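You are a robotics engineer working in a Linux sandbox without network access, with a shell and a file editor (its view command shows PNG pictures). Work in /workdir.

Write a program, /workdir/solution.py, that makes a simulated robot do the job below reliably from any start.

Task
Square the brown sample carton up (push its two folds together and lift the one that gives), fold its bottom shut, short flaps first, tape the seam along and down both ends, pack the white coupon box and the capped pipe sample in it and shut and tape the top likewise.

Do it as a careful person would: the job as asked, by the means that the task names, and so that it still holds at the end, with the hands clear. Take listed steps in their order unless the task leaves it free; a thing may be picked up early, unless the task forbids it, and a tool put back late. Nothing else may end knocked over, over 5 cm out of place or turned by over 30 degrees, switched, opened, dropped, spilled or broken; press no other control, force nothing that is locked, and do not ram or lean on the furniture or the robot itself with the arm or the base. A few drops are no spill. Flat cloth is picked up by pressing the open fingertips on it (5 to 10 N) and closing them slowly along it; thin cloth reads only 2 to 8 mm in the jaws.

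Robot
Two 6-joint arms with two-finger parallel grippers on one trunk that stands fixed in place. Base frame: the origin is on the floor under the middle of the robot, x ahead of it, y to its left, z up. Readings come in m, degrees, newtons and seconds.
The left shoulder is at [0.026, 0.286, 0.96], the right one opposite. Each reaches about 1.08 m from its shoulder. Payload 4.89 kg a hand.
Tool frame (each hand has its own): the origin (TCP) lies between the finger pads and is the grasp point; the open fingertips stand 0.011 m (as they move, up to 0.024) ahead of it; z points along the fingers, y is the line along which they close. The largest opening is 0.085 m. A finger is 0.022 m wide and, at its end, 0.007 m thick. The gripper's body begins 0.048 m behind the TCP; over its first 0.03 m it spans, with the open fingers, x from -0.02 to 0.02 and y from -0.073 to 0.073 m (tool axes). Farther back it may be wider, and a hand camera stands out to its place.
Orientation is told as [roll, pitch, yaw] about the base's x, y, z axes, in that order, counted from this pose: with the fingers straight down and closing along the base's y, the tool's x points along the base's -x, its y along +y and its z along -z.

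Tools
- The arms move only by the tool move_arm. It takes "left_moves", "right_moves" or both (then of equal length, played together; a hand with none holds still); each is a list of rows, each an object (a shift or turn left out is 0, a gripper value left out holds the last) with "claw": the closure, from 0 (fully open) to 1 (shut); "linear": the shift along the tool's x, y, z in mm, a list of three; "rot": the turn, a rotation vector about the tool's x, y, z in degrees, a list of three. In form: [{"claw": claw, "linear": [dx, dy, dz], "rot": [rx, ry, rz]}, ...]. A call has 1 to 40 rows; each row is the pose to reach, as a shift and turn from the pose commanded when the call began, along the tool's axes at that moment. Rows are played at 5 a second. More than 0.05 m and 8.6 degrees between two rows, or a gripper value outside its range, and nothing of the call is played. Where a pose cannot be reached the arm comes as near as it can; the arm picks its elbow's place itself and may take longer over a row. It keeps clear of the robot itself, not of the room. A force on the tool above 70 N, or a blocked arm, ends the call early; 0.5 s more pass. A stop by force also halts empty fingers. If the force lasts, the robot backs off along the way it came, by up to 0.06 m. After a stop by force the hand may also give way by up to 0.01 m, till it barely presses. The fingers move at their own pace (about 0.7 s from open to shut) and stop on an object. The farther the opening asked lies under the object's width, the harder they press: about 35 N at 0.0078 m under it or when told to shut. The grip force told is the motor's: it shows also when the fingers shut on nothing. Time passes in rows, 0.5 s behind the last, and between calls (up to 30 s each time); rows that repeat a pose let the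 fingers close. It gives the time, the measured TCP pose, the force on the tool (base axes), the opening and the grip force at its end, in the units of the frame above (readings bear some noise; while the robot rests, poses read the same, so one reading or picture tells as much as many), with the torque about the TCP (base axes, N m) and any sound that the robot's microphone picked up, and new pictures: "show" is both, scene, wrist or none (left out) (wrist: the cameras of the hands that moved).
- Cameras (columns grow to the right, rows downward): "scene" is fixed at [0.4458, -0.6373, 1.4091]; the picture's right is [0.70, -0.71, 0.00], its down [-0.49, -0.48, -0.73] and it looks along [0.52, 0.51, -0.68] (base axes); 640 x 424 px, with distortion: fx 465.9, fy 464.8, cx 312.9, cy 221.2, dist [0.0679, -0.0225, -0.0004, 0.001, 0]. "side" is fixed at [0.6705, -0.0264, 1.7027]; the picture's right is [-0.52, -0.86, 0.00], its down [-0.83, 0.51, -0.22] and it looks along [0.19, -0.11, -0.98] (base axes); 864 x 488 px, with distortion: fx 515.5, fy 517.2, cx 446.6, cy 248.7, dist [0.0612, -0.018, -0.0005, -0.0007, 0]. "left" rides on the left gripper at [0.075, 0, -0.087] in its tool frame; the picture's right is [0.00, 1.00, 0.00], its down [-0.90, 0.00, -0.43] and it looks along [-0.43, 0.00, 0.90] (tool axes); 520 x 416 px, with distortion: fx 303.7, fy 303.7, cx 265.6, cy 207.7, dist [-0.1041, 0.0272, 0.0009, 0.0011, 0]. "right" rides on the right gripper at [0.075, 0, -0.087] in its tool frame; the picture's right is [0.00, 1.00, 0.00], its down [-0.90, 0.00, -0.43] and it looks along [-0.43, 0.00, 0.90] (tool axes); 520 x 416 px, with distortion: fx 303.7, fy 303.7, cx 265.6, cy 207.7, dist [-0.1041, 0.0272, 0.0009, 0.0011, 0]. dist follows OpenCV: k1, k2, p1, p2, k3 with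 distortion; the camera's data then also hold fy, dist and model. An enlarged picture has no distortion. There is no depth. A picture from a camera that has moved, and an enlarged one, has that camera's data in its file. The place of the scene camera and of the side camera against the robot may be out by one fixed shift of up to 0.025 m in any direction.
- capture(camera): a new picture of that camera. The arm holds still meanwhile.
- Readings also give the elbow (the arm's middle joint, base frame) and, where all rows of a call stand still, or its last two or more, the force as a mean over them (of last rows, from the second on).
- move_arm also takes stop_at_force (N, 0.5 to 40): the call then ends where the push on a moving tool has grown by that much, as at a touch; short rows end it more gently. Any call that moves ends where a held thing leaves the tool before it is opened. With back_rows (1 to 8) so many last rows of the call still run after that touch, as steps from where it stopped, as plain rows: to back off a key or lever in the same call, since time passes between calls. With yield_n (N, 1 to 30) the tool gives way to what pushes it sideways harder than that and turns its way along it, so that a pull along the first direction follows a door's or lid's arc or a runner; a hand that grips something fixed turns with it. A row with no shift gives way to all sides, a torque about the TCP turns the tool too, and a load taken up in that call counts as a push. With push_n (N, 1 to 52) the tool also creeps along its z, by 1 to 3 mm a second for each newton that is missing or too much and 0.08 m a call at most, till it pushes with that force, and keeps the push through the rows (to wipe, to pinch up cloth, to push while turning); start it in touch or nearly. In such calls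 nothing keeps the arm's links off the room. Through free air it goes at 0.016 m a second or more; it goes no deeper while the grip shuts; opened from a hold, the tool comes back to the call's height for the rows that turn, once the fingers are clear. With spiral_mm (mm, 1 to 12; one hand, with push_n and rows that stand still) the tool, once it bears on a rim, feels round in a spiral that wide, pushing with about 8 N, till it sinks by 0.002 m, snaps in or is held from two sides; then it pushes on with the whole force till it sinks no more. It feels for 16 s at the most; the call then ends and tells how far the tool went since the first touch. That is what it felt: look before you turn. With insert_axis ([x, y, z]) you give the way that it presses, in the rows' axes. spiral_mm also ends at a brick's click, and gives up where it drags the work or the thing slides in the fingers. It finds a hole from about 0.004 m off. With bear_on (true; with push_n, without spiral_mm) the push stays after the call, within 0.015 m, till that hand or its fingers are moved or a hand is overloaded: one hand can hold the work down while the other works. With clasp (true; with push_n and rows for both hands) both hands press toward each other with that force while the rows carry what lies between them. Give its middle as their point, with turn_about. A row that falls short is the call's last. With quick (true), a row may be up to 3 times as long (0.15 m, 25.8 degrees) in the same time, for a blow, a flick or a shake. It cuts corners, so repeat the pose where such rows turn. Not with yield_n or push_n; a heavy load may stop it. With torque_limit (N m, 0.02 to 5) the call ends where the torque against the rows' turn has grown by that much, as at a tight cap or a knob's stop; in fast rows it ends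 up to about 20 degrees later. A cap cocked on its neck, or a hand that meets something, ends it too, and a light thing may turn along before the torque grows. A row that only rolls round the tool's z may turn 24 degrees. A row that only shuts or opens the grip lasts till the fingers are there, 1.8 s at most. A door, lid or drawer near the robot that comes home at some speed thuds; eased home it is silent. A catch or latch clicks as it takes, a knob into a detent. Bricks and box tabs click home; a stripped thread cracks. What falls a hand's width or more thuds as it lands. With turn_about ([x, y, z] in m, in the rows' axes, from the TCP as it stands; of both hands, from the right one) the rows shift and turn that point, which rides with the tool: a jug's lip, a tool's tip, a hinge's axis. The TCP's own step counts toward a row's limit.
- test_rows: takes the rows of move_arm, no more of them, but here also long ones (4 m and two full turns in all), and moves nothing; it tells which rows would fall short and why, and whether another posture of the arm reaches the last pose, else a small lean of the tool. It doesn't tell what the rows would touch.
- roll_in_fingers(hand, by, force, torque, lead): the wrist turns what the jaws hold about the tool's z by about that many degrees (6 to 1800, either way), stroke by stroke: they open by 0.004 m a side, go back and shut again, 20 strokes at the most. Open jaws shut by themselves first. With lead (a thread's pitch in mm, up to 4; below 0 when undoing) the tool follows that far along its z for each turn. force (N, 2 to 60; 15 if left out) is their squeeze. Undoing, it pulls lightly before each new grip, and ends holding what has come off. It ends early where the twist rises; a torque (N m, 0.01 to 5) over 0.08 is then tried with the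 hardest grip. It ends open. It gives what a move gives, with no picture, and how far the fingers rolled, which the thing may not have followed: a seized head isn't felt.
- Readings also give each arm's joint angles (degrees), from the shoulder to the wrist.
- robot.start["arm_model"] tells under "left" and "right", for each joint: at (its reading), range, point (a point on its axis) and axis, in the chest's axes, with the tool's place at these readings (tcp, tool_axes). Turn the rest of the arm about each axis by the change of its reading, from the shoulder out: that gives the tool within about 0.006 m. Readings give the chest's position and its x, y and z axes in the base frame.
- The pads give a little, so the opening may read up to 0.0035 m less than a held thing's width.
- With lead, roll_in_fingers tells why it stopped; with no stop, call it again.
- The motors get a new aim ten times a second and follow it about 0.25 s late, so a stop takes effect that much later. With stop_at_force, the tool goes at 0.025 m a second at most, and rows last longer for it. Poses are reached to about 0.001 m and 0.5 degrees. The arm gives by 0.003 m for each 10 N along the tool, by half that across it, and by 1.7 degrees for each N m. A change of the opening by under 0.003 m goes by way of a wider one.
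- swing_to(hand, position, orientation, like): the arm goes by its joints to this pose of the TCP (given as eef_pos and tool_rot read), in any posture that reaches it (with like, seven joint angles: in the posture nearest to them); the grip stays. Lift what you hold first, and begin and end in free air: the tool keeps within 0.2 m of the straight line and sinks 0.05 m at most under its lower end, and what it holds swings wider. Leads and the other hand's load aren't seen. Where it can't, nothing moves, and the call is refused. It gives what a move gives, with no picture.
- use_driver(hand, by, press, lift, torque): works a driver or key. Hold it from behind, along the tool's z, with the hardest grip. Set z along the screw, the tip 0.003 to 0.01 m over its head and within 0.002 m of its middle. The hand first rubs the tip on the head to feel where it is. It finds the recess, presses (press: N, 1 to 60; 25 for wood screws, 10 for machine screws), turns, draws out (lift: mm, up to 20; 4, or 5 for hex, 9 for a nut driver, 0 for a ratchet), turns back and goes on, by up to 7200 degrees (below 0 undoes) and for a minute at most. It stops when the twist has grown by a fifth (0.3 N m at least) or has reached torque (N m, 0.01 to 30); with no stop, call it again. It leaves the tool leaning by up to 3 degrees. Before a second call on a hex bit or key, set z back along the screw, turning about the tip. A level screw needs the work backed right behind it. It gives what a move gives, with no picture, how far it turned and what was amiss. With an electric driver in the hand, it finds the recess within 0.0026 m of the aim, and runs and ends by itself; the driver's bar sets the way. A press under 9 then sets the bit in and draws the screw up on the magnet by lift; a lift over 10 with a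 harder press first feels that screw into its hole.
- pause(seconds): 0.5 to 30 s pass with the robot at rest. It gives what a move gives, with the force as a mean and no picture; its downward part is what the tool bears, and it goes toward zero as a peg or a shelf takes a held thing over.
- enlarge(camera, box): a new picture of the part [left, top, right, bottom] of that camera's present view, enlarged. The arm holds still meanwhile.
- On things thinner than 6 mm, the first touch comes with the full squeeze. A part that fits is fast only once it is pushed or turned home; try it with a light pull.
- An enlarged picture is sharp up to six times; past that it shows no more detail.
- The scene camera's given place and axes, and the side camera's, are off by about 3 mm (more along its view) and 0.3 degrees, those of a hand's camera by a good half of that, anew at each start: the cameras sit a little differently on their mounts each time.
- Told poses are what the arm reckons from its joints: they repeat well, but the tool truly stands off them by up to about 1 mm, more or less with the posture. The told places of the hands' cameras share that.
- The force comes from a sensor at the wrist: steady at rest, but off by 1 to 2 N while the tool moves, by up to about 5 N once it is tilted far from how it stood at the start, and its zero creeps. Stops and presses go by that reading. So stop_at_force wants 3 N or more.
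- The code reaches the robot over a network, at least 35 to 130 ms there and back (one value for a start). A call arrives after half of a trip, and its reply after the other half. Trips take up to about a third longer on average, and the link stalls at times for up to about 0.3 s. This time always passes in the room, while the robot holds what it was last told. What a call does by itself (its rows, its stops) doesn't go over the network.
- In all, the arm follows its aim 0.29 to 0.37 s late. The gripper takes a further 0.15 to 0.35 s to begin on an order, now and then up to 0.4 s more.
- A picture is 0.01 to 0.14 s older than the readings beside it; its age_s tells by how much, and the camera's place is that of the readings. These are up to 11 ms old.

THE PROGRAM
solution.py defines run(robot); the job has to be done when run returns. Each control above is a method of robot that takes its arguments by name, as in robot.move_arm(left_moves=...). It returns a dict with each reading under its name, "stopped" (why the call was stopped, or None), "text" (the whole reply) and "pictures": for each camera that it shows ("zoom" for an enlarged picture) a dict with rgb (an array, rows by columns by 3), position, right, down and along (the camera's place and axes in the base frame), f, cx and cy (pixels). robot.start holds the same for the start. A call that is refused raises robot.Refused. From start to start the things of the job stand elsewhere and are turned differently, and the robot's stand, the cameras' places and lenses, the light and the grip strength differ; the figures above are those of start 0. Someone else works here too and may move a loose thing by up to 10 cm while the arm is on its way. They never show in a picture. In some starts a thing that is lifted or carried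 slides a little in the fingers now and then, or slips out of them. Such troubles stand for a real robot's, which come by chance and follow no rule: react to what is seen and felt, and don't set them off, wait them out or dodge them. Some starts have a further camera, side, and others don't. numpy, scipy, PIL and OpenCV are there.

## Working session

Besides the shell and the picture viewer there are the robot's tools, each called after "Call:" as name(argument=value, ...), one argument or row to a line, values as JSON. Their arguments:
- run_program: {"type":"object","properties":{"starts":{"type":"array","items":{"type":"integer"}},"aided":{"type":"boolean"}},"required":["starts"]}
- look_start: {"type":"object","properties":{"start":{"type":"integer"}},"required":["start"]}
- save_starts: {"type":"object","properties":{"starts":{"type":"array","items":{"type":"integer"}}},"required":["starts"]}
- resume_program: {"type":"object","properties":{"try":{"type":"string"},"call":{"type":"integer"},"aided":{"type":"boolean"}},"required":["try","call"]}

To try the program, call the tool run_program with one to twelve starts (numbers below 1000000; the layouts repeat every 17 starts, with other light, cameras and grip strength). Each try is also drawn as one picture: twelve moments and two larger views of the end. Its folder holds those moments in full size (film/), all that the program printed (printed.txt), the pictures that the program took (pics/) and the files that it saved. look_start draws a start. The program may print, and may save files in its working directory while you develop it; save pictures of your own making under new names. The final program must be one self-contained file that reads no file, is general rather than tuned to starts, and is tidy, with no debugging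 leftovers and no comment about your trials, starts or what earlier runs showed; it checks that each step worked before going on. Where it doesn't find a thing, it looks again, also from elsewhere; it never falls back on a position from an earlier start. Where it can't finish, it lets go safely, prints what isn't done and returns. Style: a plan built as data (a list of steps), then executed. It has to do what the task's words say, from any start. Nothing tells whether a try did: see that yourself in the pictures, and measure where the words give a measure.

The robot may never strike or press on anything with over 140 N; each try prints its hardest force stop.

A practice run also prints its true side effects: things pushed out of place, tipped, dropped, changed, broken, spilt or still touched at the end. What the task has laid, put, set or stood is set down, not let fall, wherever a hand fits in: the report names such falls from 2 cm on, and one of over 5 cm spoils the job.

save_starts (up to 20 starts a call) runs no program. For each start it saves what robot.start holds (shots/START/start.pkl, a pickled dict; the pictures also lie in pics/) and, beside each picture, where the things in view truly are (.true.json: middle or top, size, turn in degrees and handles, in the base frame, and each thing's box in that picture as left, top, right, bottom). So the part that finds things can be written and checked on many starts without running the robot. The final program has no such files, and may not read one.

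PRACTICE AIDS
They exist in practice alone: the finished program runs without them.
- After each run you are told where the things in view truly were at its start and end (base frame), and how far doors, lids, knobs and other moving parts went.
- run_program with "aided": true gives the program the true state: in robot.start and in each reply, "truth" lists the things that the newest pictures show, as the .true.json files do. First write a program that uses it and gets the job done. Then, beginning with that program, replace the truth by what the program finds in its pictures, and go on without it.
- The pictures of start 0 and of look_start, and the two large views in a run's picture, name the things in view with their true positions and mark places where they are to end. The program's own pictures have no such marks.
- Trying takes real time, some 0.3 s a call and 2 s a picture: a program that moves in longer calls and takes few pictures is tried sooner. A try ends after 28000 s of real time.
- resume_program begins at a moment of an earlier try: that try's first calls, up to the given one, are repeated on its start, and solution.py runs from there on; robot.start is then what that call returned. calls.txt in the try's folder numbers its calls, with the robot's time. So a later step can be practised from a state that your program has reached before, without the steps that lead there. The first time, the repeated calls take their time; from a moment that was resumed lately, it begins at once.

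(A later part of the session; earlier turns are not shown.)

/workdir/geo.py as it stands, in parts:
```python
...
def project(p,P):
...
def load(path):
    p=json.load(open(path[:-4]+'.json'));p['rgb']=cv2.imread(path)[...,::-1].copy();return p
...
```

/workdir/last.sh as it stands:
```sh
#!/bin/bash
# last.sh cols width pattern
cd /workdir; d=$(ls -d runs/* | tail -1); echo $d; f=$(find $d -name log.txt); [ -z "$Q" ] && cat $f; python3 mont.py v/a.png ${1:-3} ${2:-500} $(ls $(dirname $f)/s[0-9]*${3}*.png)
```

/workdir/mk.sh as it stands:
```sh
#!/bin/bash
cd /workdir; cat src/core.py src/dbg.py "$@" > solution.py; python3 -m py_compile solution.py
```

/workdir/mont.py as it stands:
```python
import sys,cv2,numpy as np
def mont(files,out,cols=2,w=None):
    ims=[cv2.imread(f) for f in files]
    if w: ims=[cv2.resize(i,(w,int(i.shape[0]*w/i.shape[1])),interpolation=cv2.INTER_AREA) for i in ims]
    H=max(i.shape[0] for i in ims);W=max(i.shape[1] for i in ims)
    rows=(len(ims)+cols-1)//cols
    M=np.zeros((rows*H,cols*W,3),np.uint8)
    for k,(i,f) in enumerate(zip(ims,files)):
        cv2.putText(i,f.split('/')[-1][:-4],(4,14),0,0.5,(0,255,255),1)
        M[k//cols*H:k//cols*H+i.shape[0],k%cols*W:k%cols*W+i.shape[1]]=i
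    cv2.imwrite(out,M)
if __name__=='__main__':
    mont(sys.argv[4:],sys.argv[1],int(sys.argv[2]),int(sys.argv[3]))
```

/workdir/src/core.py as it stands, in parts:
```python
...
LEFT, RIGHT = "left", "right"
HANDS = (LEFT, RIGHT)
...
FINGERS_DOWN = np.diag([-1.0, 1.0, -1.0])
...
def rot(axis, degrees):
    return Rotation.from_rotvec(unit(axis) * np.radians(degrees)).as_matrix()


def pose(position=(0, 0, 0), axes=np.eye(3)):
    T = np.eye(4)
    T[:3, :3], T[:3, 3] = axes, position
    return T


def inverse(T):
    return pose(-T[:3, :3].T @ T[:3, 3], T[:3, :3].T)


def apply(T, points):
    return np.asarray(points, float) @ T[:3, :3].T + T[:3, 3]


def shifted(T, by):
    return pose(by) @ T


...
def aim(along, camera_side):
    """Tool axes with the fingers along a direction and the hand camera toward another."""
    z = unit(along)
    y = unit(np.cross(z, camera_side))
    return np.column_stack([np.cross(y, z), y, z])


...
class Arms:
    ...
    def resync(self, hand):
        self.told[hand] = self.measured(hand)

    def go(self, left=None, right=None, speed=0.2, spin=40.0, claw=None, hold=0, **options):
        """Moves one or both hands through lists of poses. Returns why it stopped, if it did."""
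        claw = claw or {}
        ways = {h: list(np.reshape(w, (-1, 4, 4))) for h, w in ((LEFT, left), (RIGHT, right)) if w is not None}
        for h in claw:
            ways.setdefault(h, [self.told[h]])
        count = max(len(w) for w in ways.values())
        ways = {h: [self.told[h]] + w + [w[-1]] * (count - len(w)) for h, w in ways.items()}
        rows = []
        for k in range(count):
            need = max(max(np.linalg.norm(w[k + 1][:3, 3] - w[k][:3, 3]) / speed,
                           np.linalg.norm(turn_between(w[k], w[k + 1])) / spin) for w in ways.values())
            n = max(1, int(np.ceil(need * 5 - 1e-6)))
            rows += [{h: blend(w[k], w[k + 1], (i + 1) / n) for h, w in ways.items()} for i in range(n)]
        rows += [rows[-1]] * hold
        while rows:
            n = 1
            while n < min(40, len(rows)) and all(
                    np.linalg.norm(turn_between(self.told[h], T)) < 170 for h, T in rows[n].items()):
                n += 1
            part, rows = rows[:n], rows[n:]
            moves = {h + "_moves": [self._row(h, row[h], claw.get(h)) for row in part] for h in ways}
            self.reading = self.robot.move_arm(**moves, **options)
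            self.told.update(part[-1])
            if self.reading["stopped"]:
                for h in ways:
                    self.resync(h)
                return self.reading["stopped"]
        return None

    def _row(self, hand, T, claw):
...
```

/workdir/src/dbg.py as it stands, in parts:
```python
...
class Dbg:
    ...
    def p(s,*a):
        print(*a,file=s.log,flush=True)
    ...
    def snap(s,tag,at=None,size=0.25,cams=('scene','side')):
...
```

View /workdir/v/a.png

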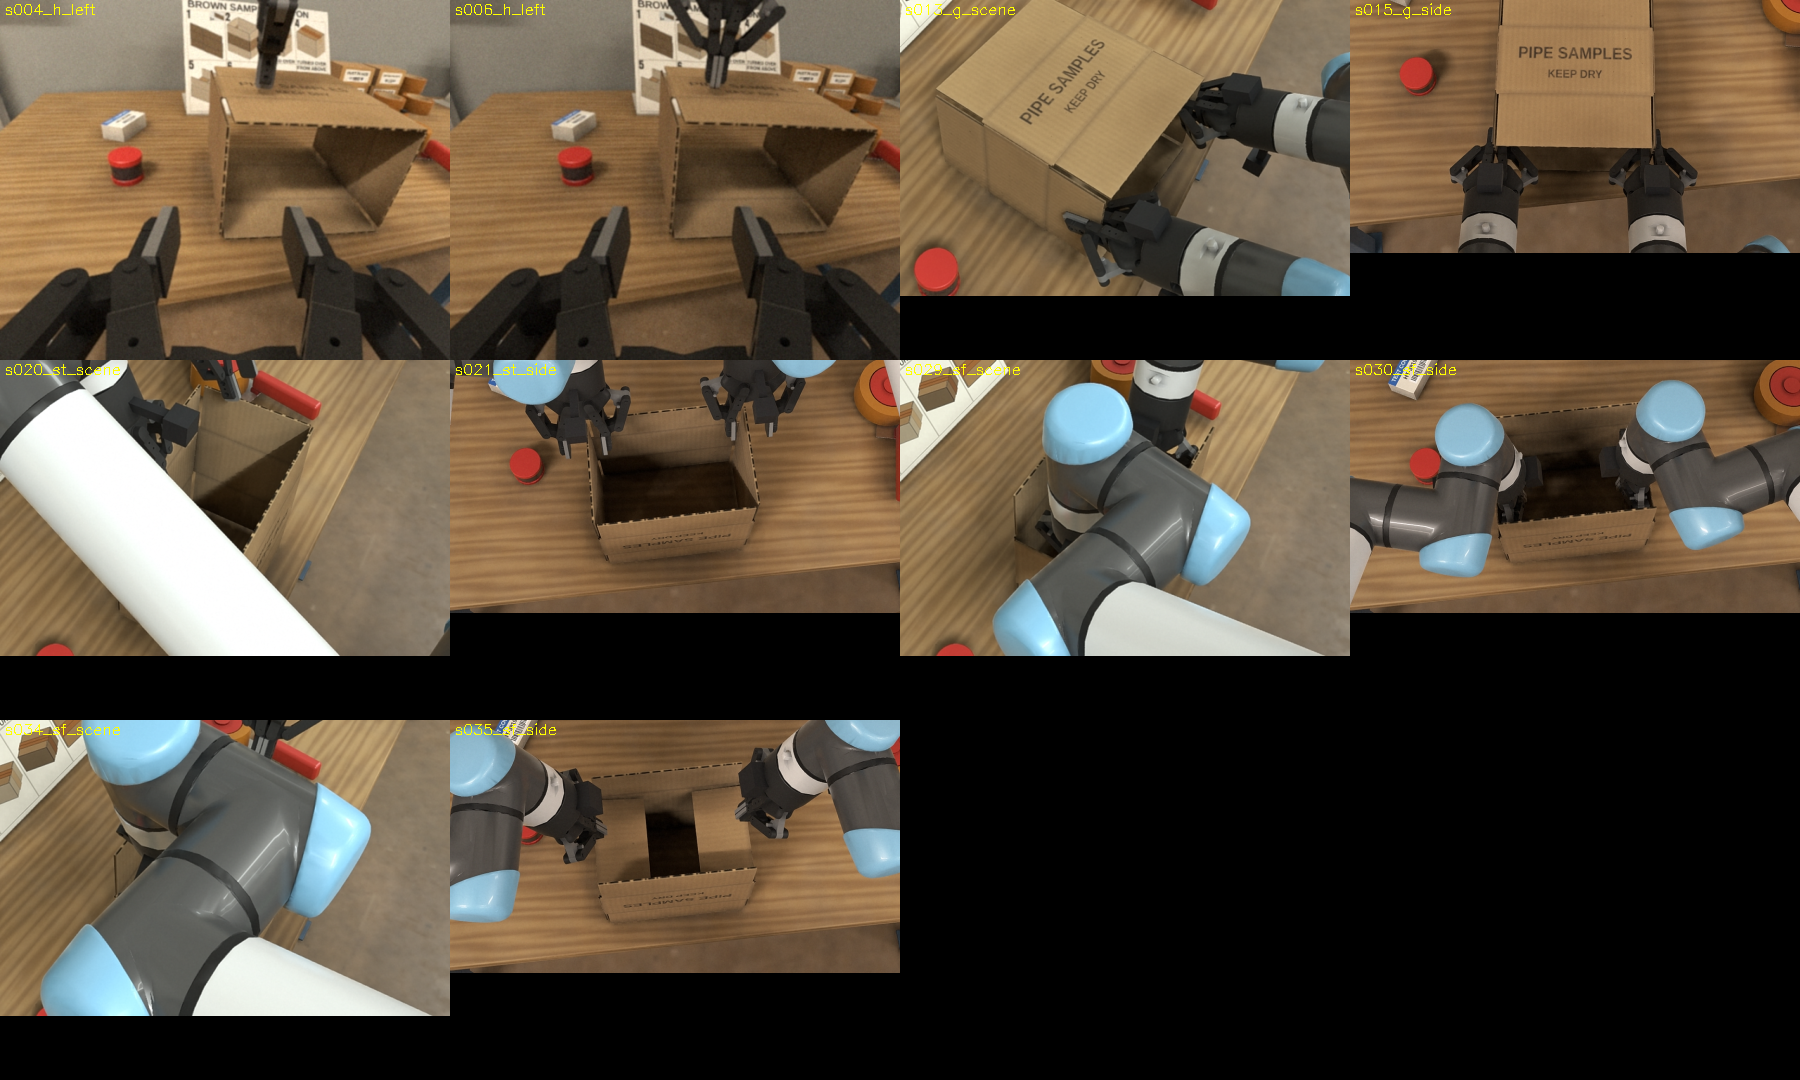

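```bash
cd /workdir && python3 - <<'E'
s=open('src/core.py').read()
s=s.replace("""            if self.reading["stopped"]:
""","""            for h in ways:
                if h + " hand out of reach" in self.reading["text"]:
                    self.resync(h)
            if self.reading["stopped"]:
""")
open('src/core.py','w').write(s)
E
cat > exp/c.py <<'E'
def pitch(p): return rot(Y,-p)@FINGERS_DOWN
def at(p,Rm,off): return pose(np.array(p)-Rm@np.array(off),Rm)
S={LEFT:1,RIGHT:-1}
E
cat > exp/e6.py <<'E'
def run(robot):
    R=Dbg(robot); R.last=R.pause(seconds=0.5); R.start=R.last; A=Arms(R)
    R.capture(camera='side')
    B=pose([0.7205,-0.0025,0.9165])
    def long(s,a):
        Rm=rot(X,-s*35)@aim(-Z,s*Y)
        return B@at(np.array([-s*0.0768,s*0.015,0])+rot(Y,s*a)@np.array([-s*0.002,0,0.06]),Rm,[0.011,0,0.024])@np.eye(4)
    def longp(s,a): return shifted(long(s,a),-s*X*0.007)
    def sweep(f,a0,a1): A.go(**{h:[f(S[h],a) for a in np.linspace(a0,a1,6)[1:]] for h in HANDS},speed=0.08,hold=3)
    A.go(**{h:[shifted(longp(S[h],-20),Z*0.07),longp(S[h],-20)] for h in HANDS},claw={LEFT:1,RIGHT:1})
    sweep(longp,-20,45);sweep(longp,45,80);sweep(longp,80,90)
    R.snap('lf',[0.72,0,0.9])
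    sweep(longp,90,94);sweep(longp,94,98)
    sweep(longp,98,20)
    A.go(left=pose([0.68,0.25,1.05],aim([0,-0.5,-1],Y)),right=pose([0.72,-0.2,1.05],aim([0,0.2,-1],-Y)))
    R.snap('lf',[0.72,0,0.9])
    R.capture(camera='side')
    g=R.truth['red tape gun']; R.p(g)
    G=pose(g['handles'][0],rot(Z,g['yaw']))
    T=G@pose([0.03,0,0.001],FINGERS_DOWN)
    A.go(right=G@pose([0.12,0,0.15],FINGERS_DOWN),claw={RIGHT:0})
    R.snap('gun',cams=['right'])
    R.enlarge(camera='right',box=[130,200,390,408])
    A.go(right=[shifted(T,Z*0.1),T],speed=0.1)
    A.go(claw={RIGHT:1},hold=3)
    R.snap('gun',G[:3,3],cams=['right','side'])
    A.go(right=shifted(T,Z*0.1),speed=0.08,hold=4)
    R.p(A.reading['right_moment'],R.truth['red tape gun'])
    R.snap('gun',G[:3,3],cams=['right','scene'])
    A.go(right=[pose([0.72,-0.35,1.15],pitch(90)),pose([0.72,-0.35,1.15],pitch(90)@rot(Z,90)),pose([0.72,-0.25,1.12],pitch(90)@rot(Z,170))],hold=4)
    R.capture(camera='side')
    R.p(A.reading['right_moment'],R.truth['red tape gun'])
    R.snap('gun',[0.72,-0.2,1.0],0.35)
E
./mk.sh exp/c.py exp/e6.py
```

```text
(no output)
```

Call:
resume_program(
  try="009_start4",
  call=95,
  aided=true,
)

```text
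start 4: the program ran to its end; ended at 218 s after 31 calls; force stops 0; side effects: tape gun is still touched; picture: runs/010_start4/film.png
truly, at the start (base frame, m): brown sample carton middle [0.857, -0.057, 0.742], turned -83.0 degrees; white coupon box middle [0.998, 0.248, 0.756], turned -28.0 degrees; brown sample carton inside top [0.813, -0.062, 0.818], turned -83.0 degrees; capped pipe sample middle [0.815, 0.23, 0.762], turned -21.0 degrees; brown sample carton front bottom flap middle [0.769, -0.067, 0.742], turned to 0.0 degrees (shut 90.0, open 0.0); brown sample carton left bottom flap middle [0.768, -0.032, 0.748], turned to 0.0 degrees (shut 90.0, open 0.0); brown sample carton back bottom flap middle [0.787, -0.216, 0.751], turned to 0.0 degrees (shut 90.0, open 0.0); brown sample carton right bottom flap middle [0.795, -0.25, 0.744], turned to -0.0 degrees (shut 90.0, open 0.0); brown sample carton left wall middle [0.853, -0.022, 0.748], turned to 2.0 degrees (shut 90.0, open 0.0); brown sample carton back wall middle [0.875, -0.205, 0.751], turned to 178.0 degrees (shut 90.0, open 0.0)
truly, at the end (base frame, m): brown sample carton middle [0.644, 0.004, 0.866], turned -96.0 degrees; white coupon box middle [0.998, 0.248, 0.756], turned -28.0 degrees; brown sample carton inside top [0.72, -0.004, 0.911], turned -96.0 degrees; capped pipe sample middle [0.815, 0.23, 0.762], turned -21.0 degrees; red tape gun middle [0.721, -0.278, 1.062], turned -89.0 degrees; brown sample carton left bottom flap middle [0.729, 0.071, 0.908], turned to 98.6 degrees (shut 90.0, open 0.0); brown sample carton left wall middle [0.732, 0.109, 0.866], turned to 91.1 degrees (shut 90.0, open 0.0); brown sample carton front bottom flap middle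 [0.674, 0.001, 0.941], turned to 52.0 degrees (shut 90.0, open 0.0); brown sample carton right bottom flap middle [0.712, -0.076, 0.91], turned to 95.4 degrees (shut 90.0, open 0.0); brown sample carton right wall middle [0.709, -0.114, 0.866], turned to 91.1 degrees (shut 90.0, open 0.0); brown sample carton back bottom flap middle [0.767, -0.006, 0.941], turned to 52.1 degrees (shut 90.0, open 0.0); brown sample carton left top flap middle [0.732, 0.109, 0.782], turned to 0.0 degrees (shut 90.0, open 0.0); brown sample carton back wall middle [0.797, -0.009, 0.866], turned to 88.9 degrees (shut 90.0, open 0.0); brown sample carton right top flap middle [0.709, -0.114, 0.782], turned to -0.0 degrees (shut 90.0, open 0.0); brown sample carton front top flap middle [0.645, 0.004, 0.778], turned to 0.7 degrees (shut 90.0, open 0.0); brown sample carton back top flap middle [0.797, -0.009, 0.778], turned to 1.0 degrees (shut 90.0, open 0.0)
truly, parts that move: brown sample carton front bottom flap turns from 90 (shut) to 0 (open) degrees: 0 at the start, 0 to 90.6 on the way, 52 at the end; brown sample carton left bottom flap turns from 90 (shut) to 0 (open) degrees: 0 at the start, -0.2 to 167.8 on the way, 98.6 at the end; brown sample carton back bottom flap turns from 90 (shut) to 0 (open) degrees: 0 at the start, 0 to 90.7 on the way, 52.1 at the end; brown sample carton right bottom flap turns from 90 (shut) to 0 (open) degrees: -0 at the start, -0.2 to 163.5 on the way, 95.4 at the end; brown sample carton left wall turns from 90 (shut) to 0 (open) degrees: 2 at the start, 2 to 92 on the way, 91.1 at the end; brown sample carton back wall turns from 90 (shut) to 0 (open) degrees: 178 at the start, 88 to 178 on the way, 88.9 at the end; brown sample carton right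 wall turns from 90 (shut) to 0 (open) degrees: 92 at the start, 89.3 to 92 on the way, 91.1 at the end; brown sample carton right top flap turns from 90 (shut) to 0 (open) degrees: -0 at the start, -0 to -0 on the way, -0 at the end
```

```bash
cd /workdir && ./last.sh 4 450
```

```text
runs/010_start4
#1 pause L[712,104,1026] F[0.7,0.0,-1.1] o0.0 R[714,-105,1030] F[-0.8,0.8,-0.1] o0.0 W=89.3 lb=99 rb=96 C[644,-2,866] y-90 t90
#3  L[614,17,999] F[0.2,-0.1,-0.2] o0.0 R[827,-22,999] F[-0.5,1.3,0.9] o0.0 W=89.3 lb=99 rb=96 C[644,-2,866] y-90 t90
#4  L[676,17,987] F[-6.4,-1.7,1.7] o0.0 R[764,-23,988] F[5.7,0.5,2.2] o0.0 W=92.0 bb=40 fb=41 lb=99 rb=96 C[644,2,866] y-96 t90
#5  L[696,17,958] F[0.7,-3.6,4.8] o0.0 R[745,-22,958] F[-0.9,3.3,5.9] o0.0 W=91.2 bb=76 bt=1 fb=75 lb=99 rb=96 C[645,4,866] y-96 t90
#6  L[698,17,948] F[-0.2,-3.3,4.2] o0.0 R[744,-22,947] F[-1.2,1.7,5.7] o0.0 W=91.1 bb=87 bt=1 fb=86 lb=99 rb=96 C[645,4,866] y-96 t90
  snap lf #10 W=91.1 bb=87 bt=1 fb=87 lb=99 rb=96 C[645,4,866] y-96 t90
#11  L[697,17,944] F[1.3,-1.8,4.9] o0.0 R[744,-22,944] F[-1.6,2.0,6.3] o0.0 W=91.0 bb=91 bt=1 fb=91 lb=99 rb=96 C[644,4,866] y-96 t90
#12  L[698,17,943] F[1.5,-3.1,12.8] o0.0 R[744,-22,944] F[-3.9,1.0,13.9] o0.0 W=91.0 bb=91 bt=1 fb=91 lb=99 rb=96 C[644,4,866] y-96 t90
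#13  L[655,17,1000] F[0.1,-1.2,-0.3] o0.0 R[786,-22,1000] F[-0.7,1.3,0.1] o0.0 W=91.1 bb=52 bt=1 fb=52 lb=99 rb=95 C[644,4,866] y-96 t90
#14  L[680,250,1050] F[-0.7,-1.6,0.2] o0.0 R[720,-201,1050] F[-0.3,0.7,0.6] o0.0 W=91.1 bb=52 bt=1 fb=52 lb=99 rb=95 C[644,4,866] y-96 t90
  snap lf #16 W=91.1 bb=52 bt=1 fb=52 lb=99 rb=95 C[644,4,866] y-96 t90
{'name': 'red tape gun', 'centre': [0.844, -0.395, 0.769], 'size': [0.307, 0.125, 0.058], 'yaw': -12.0, 'tilt': 0, 'foot_top_z': [0.74, 0.798], 'handles': [[0.749, -0.392, 0.769]]}
#18  R[867,-416,919] F[-0.5,-0.5,0.2] o84.8 W=91.1 bb=52 fb=52 lb=99 rb=95 C[644,4,866] y-96 t90
  snap gun #19 W=91.1 bb=52 fb=52 lb=99 rb=95 C[644,4,866] y-96 t90
#21  R[780,-398,770] F[-0.5,-0.1,0.2] o84.8 W=91.1 bb=52 fb=52 lb=99 rb=95 C[644,4,866] y-96 t90
#22  R[780,-398,770] F[-0.5,0.3,-0.7] o22.0 W=91.1 bb=52 fb=52 lb=99 rb=95 C[644,4,866] y-96 t90
  snap gun #24 W=91.1 bb=52 fb=52 lb=99 rb=95 C[644,4,866] y-96 t90
#25  R[778,-398,870] F[-0.7,-0.5,-4.3] o22.0 W=91.1 bb=52 fb=52 lb=99 rb=95 C[644,4,866] y-96 t90
[0.07, 0.27, -0.02] {'name': 'red tape gun', 'centre': [0.843, -0.394, 0.869], 'size': [0.307, 0.125, 0.058], 'yaw': -12.0, 'tilt': 0, 'foot_top_z': [0.84, 0.899], 'handles': [[0.748, -0.391, 0.869]]}
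  snap gun #27 W=91.1 bb=52 fb=52 lb=99 rb=95 C[644,4,866] y-96 t90
#28  R[720,-250,1120] F[3.9,-1.4,-6.2] o22.0 W=91.1 bb=52 bt=1 fb=52 lb=99 rb=95 C[644,4,866] y-96 t90
[0.04, -0.35, 0.11] {'name': 'red tape gun', 'centre': [0.721, -0.278, 1.062], 'size': [0.307, 0.125, 0.058], 'yaw': -89.0, 'tilt': 90, 'foot_top_z': [0.9, 1.224], 'handles': [[0.721, -0.245, 1.151]]}
  snap gun #31 W=91.1 bb=52 bt=1 fb=52 lb=99 rb=95 C[644,4,866] y-96 t90
```

View /workdir/v/a.png

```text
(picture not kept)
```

```bash
cd /workdir && ls runs/010_start4/pics | grep png | tr '\n' ' '; tail -1 runs/010_start4/calls.txt
cat > /tmp/g.py <<'E'
import sys;sys.path.insert(0,'/workdir')
from geo import *
import glob
exec(open('/workdir/src/core.py').read())
f=sorted(glob.glob('/workdir/runs/010_start4/pics/*_right.png'))
G=pose([0.749,-0.392,0.74],rot(Z,-12))
out=[]
for p,z in ((load([x for x in f if '114' in x or '019' in x][0]),0.054),(load([x for x in f if '114' in x or '019' in x][0]),0.002)):
    xs=np.arange(0.26,-0.08,-0.0005);ys=np.arange(0.1,-0.08,-0.0005)
    A,B=np.meshgrid(xs,ys,indexing='ij')
    uv=project(p,apply(G,np.stack([A,B,A*0+z],-1))).astype(np.float32)
    o=cv2.remap(p['rgb'],uv[...,0],uv[...,1],cv2.INTER_CUBIC)
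    px=lambda x,y:(int((0.1-y)/.0005),int((0.26-x)/.0005))
    cv2.circle(o,px(.121,.028),106,(0,255,0));cv2.circle(o,px(.2265,-.026),24,(0,255,0));cv2.circle(o,px(.2143,-.0006),2,(0,255,0))
    cv2.rectangle(o,px(.06,.012),px(-.06,-.012),(0,255,0))
    out.append(o)
cv2.imwrite('/workdir/v/a.png',np.hstack(out)[...,::-1])
E
python3 /tmp/g.py
```

```text
127_zoom.png 130_side.png 136_scene.png 137_zoom.png 138_side.png 139_zoom.png 145_zoom.png 146_zoom.png 147_side.png 149_right.png 150_zoom.png 153_right.png 154_zoom.png 157_right.png 158_zoom.png 160_side.png 161_zoom.png 162_zoom.png 126 217.8 s enlargeTraceback (most recent call last):
  File "/tmp/g.py", line 8, in <module>
    for p,z in ((load([x for x in f if '114' in x or '019' in x][0]),0.054),(load([x for x in f if '114' in x or '019' in x][0]),0.002)):
                      ~~~~~~~~~~~~~~~~~~~~~~~~~~~~~~~~~~~~~~~~~~^^^
IndexError: list index out of range
```

View /workdir/v/a.png

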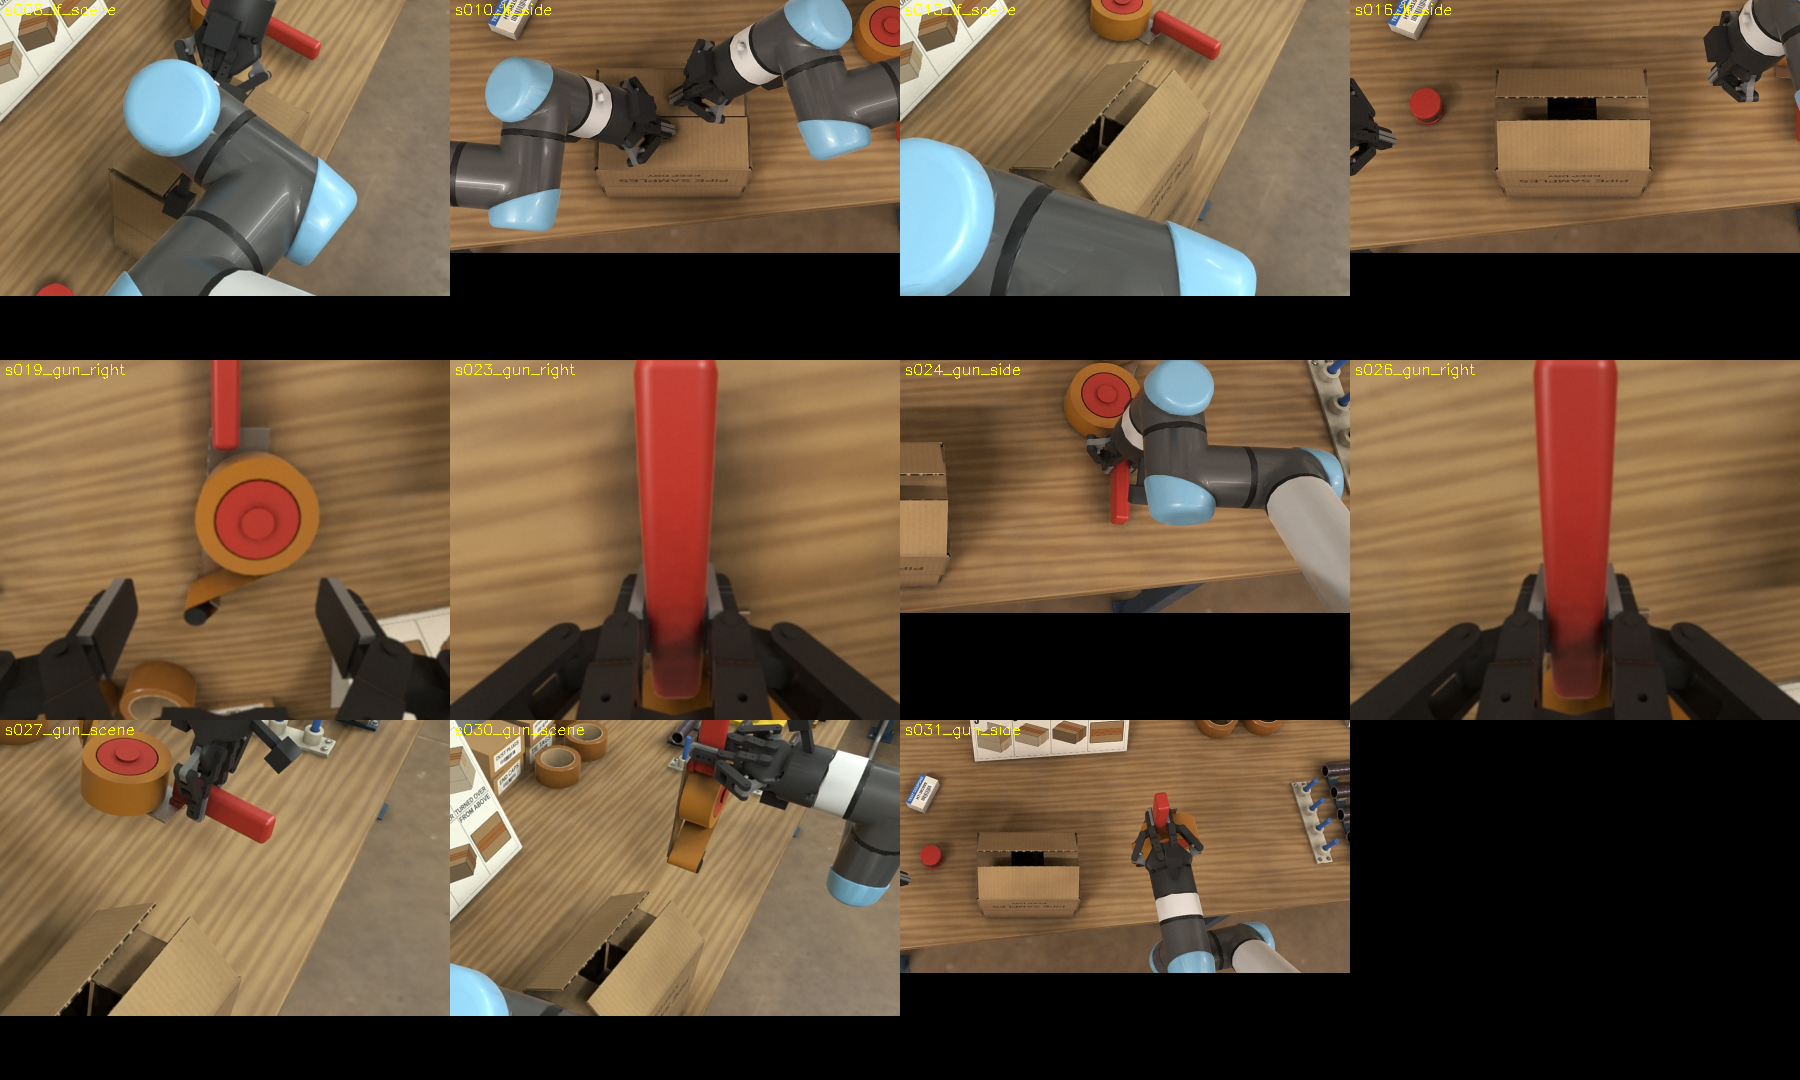

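```bash
cd /workdir && sed -i "s/'114' in x/'149' in x/g" /tmp/g.py && python3 /tmp/g.py && cp v/a.png v/gun.png
```

```text
(no output)
```

View /workdir/v/gun.png

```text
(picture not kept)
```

```bash
cd /workdir
cat >> exp/c.py <<'E'
def begin(robot):
    R=Dbg(robot); R.start=R.pause(seconds=0.5); A=Arms(R); R.capture(camera='side'); return R,A
ROLLER=[-0.2045,-0.0325,0.001]
E
cat > exp/e7.py <<'E'
def run(robot):
    R,A=begin(robot)
    B=pose([0.7205,-0.0025,0.918],rot(Z,-6))
    RL=rot(X,-35)@aim(-Z,Y)
    def hold(y,z): return B@at([0,y,z],RL,[0.011,0,0.022])
    A.go(left=[hold(0.06,0.1),hold(0.06,0.06)],claw={LEFT:0.45})
    A.go(left=hold(0.06,-0.004),speed=0.04,hold=3)
    def gun(y,z,r): return B@at([0,y,z],pitch(90)@rot(Z,r),ROLLER)
    A.go(right=gun(-0.145,-0.045,172),hold=3)
    A.go(right=gun(-0.11,-0.045,172),speed=0.01,stop_at_force=3)
    y=apply(inverse(B)@A.told[RIGHT],ROLLER)[1]; R.p('y',y)
    A.go(right=gun(y+0.006,-0.045,172),hold=4)
    R.p(A.reading['right_moment'])
    R.snap('t0',[0.72,-0.1,0.9],0.15)
    for z in (-0.035,-0.02,-0.003):
        A.go(right=gun(y+0.006,z,172),speed=0.02,hold=3)
    R.snap('t1',[0.72,-0.1,0.9],0.15)
    yc=y+0.012
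    A.go(right=[gun(yc-0.007*np.cos(a),0.01*np.sin(a),172) for a in np.radians([0,30,60,90])],speed=0.02,hold=3)
    for yy in (-0.09,-0.06,-0.03,0.0):
        A.go(right=gun(yy,0.010,168),speed=0.03,hold=3)
        R.p(A.reading['right_moment'])
    R.snap('t2',[0.72,-0.05,0.9],0.15)
    R.p(list(R.truth))
    A.go(left=hold(0.06,0.06),speed=0.04,hold=3)
    A.go(left=pose([0.7,0.22,1.02],aim([0,-1,-0.6],Y)))
    R.snap('t3',[0.72,-0.05,0.9],0.15,cams=['scene','side','left'])
E
./mk.sh exp/c.py exp/e7.py
```

```text
(no output)
```

Call:
resume_program(
  try="010_start4",
  call=126,
  aided=true,
)

```text
start 4: the program ran to its end; ended at 258 s after 28 calls; force stops 0; side effects: tape gun is still touched; picture: runs/011_start4/film.png
truly, at the start (base frame, m): brown sample carton middle [0.857, -0.057, 0.742], turned -83.0 degrees; white coupon box middle [0.998, 0.248, 0.756], turned -28.0 degrees; brown sample carton inside top [0.813, -0.062, 0.818], turned -83.0 degrees; capped pipe sample middle [0.815, 0.23, 0.762], turned -21.0 degrees; brown sample carton front bottom flap middle [0.769, -0.067, 0.742], turned to 0.0 degrees (shut 90.0, open 0.0); brown sample carton left bottom flap middle [0.768, -0.032, 0.748], turned to 0.0 degrees (shut 90.0, open 0.0); brown sample carton back bottom flap middle [0.787, -0.216, 0.751], turned to 0.0 degrees (shut 90.0, open 0.0); brown sample carton right bottom flap middle [0.795, -0.25, 0.744], turned to -0.0 degrees (shut 90.0, open 0.0); brown sample carton left wall middle [0.853, -0.022, 0.748], turned to 2.0 degrees (shut 90.0, open 0.0); brown sample carton back wall middle [0.875, -0.205, 0.751], turned to 178.0 degrees (shut 90.0, open 0.0)
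truly, at the end (base frame, m): brown sample carton middle [0.644, 0.007, 0.866], turned -96.0 degrees; white coupon box middle [0.998, 0.248, 0.756], turned -28.0 degrees; brown sample carton inside top [0.721, -0.001, 0.911], turned -96.0 degrees; capped pipe sample middle [0.815, 0.23, 0.762], turned -21.0 degrees; red tape gun middle [0.718, -0.022, 1.08], turned -96.0 degrees; brown sample carton left bottom flap middle [0.729, 0.073, 0.908], turned to 98.5 degrees (shut 90.0, open 0.0); brown sample carton left wall middle [0.733, 0.111, 0.866], turned to 90.2 degrees (shut 90.0, open 0.0); brown sample carton front bottom flap middle [0.682, 0.003, 0.917], turned to 89.9 degrees (shut 90.0, open 0.0); brown sample carton back bottom flap middle [0.759, -0.004, 0.917], turned to 89.8 degrees (shut 90.0, open 0.0); brown sample carton right bottom flap middle [0.713, -0.074, 0.91], turned to 95.4 degrees (shut 90.0, open 0.0); brown sample carton left top flap middle [0.733, 0.111, 0.782], turned to 0.0 degrees (shut 90.0, open 0.0); brown sample carton back wall middle [0.797, -0.008, 0.866], turned to 89.8 degrees (shut 90.0, open 0.0); brown sample carton right wall middle [0.709, -0.112, 0.866], turned to 90.2 degrees (shut 90.0, open 0.0); brown sample carton front top flap middle [0.645, 0.007, 0.778], turned to 0.7 degrees (shut 90.0, open 0.0); brown sample carton back top flap middle [0.797, -0.008, 0.778], turned to 0.9 degrees (shut 90.0, open 0.0)
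truly, parts that move: brown sample carton front bottom flap turns from 90 (shut) to 0 (open) degrees: 0 at the start, 0 to 90.6 on the way, 89.9 at the end; brown sample carton left bottom flap turns from 90 (shut) to 0 (open) degrees: 0 at the start, 0 to 98.6 on the way, 98.5 at the end; brown sample carton back bottom flap turns from 90 (shut) to 0 (open) degrees: 0 at the start, 0 to 90.7 on the way, 89.8 at the end; brown sample carton right bottom flap turns from 90 (shut) to 0 (open) degrees: -0 at the start, -0 to 95.5 on the way, 95.4 at the end; brown sample carton left wall turns from 90 (shut) to 0 (open) degrees: 2 at the start, 2 to 92 on the way, 90.2 at the end; brown sample carton back wall turns from 90 (shut) to 0 (open) degrees: 178 at the start, 88 to 178 on the way, 89.8 at the end; brown sample carton right wall turns from 90 (shut) to 0 (open) degrees: 89.3 at the start, 89.3 to 92 on the way, 90.2 at the end; brown sample carton left top flap turns from 90 (shut) to 0 (open) degrees: 0 at the start, 0 to 0 on the way, 0 at the end
```

```bash
cd /workdir && ./last.sh 3 480
```

```text
runs/011_start4
#1 pause L[680,250,1050] F[-0.3,-1.4,-0.8] o0.0 R[720,-251,1120] F[4.2,-1.2,-6.4] o22.0 W=91.1 bb=52 bt=1 fb=52 lb=99 rb=95 C[644,4,866] y-96 t90
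#3  L[726,60,1002] F[0.5,-1.2,0.2] o47.2 R[720,-251,1120] F[3.6,-1.3,-6.7] o22.0 W=91.1 bb=52 bt=1 fb=52 lb=99 rb=95 C[644,4,866] y-96 t90
#4  L[726,61,941] F[0.6,-3.6,8.1] o47.2 R[720,-251,1120] F[3.7,-0.9,-7.1] o22.0 W=91.1 bb=91 fb=90 lb=98 rb=95 C[644,4,866] y-96 t90
#5  L[727,61,942] F[0.2,-2.8,7.5] o47.2 R[703,-150,1080] F[4.4,-1.5,-6.6] o22.0 W=91.0 bb=91 fb=90 lb=98 rb=95 C[644,4,866] y-96 t90
#6  L[727,61,944] F[-0.5,-2.1,5.4] o47.2 R[706,-130,1080] F[4.0,-3.0,-7.3] o22.0 | stopped in row 13 (right hand): touch W=91.1 bb=88 fb=88 lb=98 rb=95 C[644,4,866] y-96 t90
y -0.1267942756885192
#7  L[727,61,944] F[-0.1,0.4,4.9] o47.2 R[706,-127,1080] F[3.5,-6.3,-6.1] o22.0 | heard: rip W=91.1 bb=88 fb=88 lb=98 rb=95 C[644,5,866] y-96 t90
[-0.95, -0.2, 0.14]
  snap t0 #11 W=91.1 bb=88 fb=88 lb=98 rb=95 C[644,5,866] y-96 t90
#12  L[727,61,944] F[-0.4,0.5,5.5] o47.2 R[706,-127,1089] F[3.4,-5.4,-7.5] o22.0 | heard: rip W=91.1 bb=88 fb=88 lb=98 rb=95 C[644,5,866] y-96 t90
#13  L[727,62,944] F[-0.1,0.2,5.5] o47.2 R[706,-127,1104] F[3.6,-4.7,-7.3] o22.0 W=91.1 bb=88 fb=88 lb=98 rb=95 C[644,5,866] y-96 t90
#14  L[727,62,944] F[-0.3,0.0,6.0] o47.2 R[706,-127,1122] F[3.6,-4.4,-6.2] o22.0 | heard: rip W=91.2 bb=88 fb=88 lb=98 rb=95 C[644,5,866] y-96 t90
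  snap t1 #16 W=91.2 bb=88 fb=88 lb=98 rb=95 C[644,5,866] y-96 t90
#17  L[727,61,944] F[0.1,-0.3,5.5] o47.2 R[707,-121,1135] F[3.5,-2.8,-5.3] o22.0 W=91.1 bb=88 fb=89 lb=98 rb=95 C[644,5,866] y-96 t90
#18  R[711,-81,1138] F[3.4,-2.2,1.6] o22.0 | heard: rip, rip W=90.2 bb=90 fb=90 lb=98 rb=95 C[644,7,866] y-96 t90
[-0.21, -0.36, 0.04]
#19  R[714,-52,1137] F[4.0,-2.7,0.6] o22.0 | heard: rip W=90.2 bb=90 fb=90 lb=98 rb=95 C[644,7,866] y-96 t90
[-0.25, -0.46, 0.09]
#20  R[717,-22,1137] F[4.2,-2.5,-0.3] o22.0 | heard: rip W=90.2 bb=90 fb=90 lb=98 rb=95 C[644,7,866] y-96 t90
[-0.23, -0.51, 0.08]
#21  R[720,8,1137] F[3.9,-2.1,-2.9] o22.0 | heard: rip W=90.2 bb=90 fb=90 lb=98 rb=95 C[644,7,866] y-96 t90
[-0.13, -0.48, 0.06]
  snap t2 #23 W=90.2 bb=90 fb=90 lb=98 rb=95 C[644,7,866] y-96 t90
['brown sample carton', 'white coupon box', 'inside', 'capped pipe sample', 'red tape gun', 'left bottom flap', 'left wall', 'front bottom flap', 'right bottom flap', 'right wall', 'back bottom flap', 'left top flap', 'back wall', 'right top flap', 'front top flap', 'back top flap']
#24  L[727,61,1005] F[0.3,-2.2,-0.6] o46.8 R[720,8,1137] F[4.1,-2.3,-2.7] o22.0 W=90.2 bb=90 fb=90 lb=98 rb=95 C[644,7,866] y-96 t90
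#25  L[700,220,1023] F[-0.8,-3.2,-0.7] o46.8 R[720,8,1137] F[4.3,-1.6,-2.1] o22.0 | heard: rip W=90.2 bb=90 fb=90 lb=98 rb=95 C[644,7,866] y-96 t90
  snap t3 #28 W=90.2 bb=90 fb=90 lb=98 rb=95 C[644,7,866] y-96 t90
```

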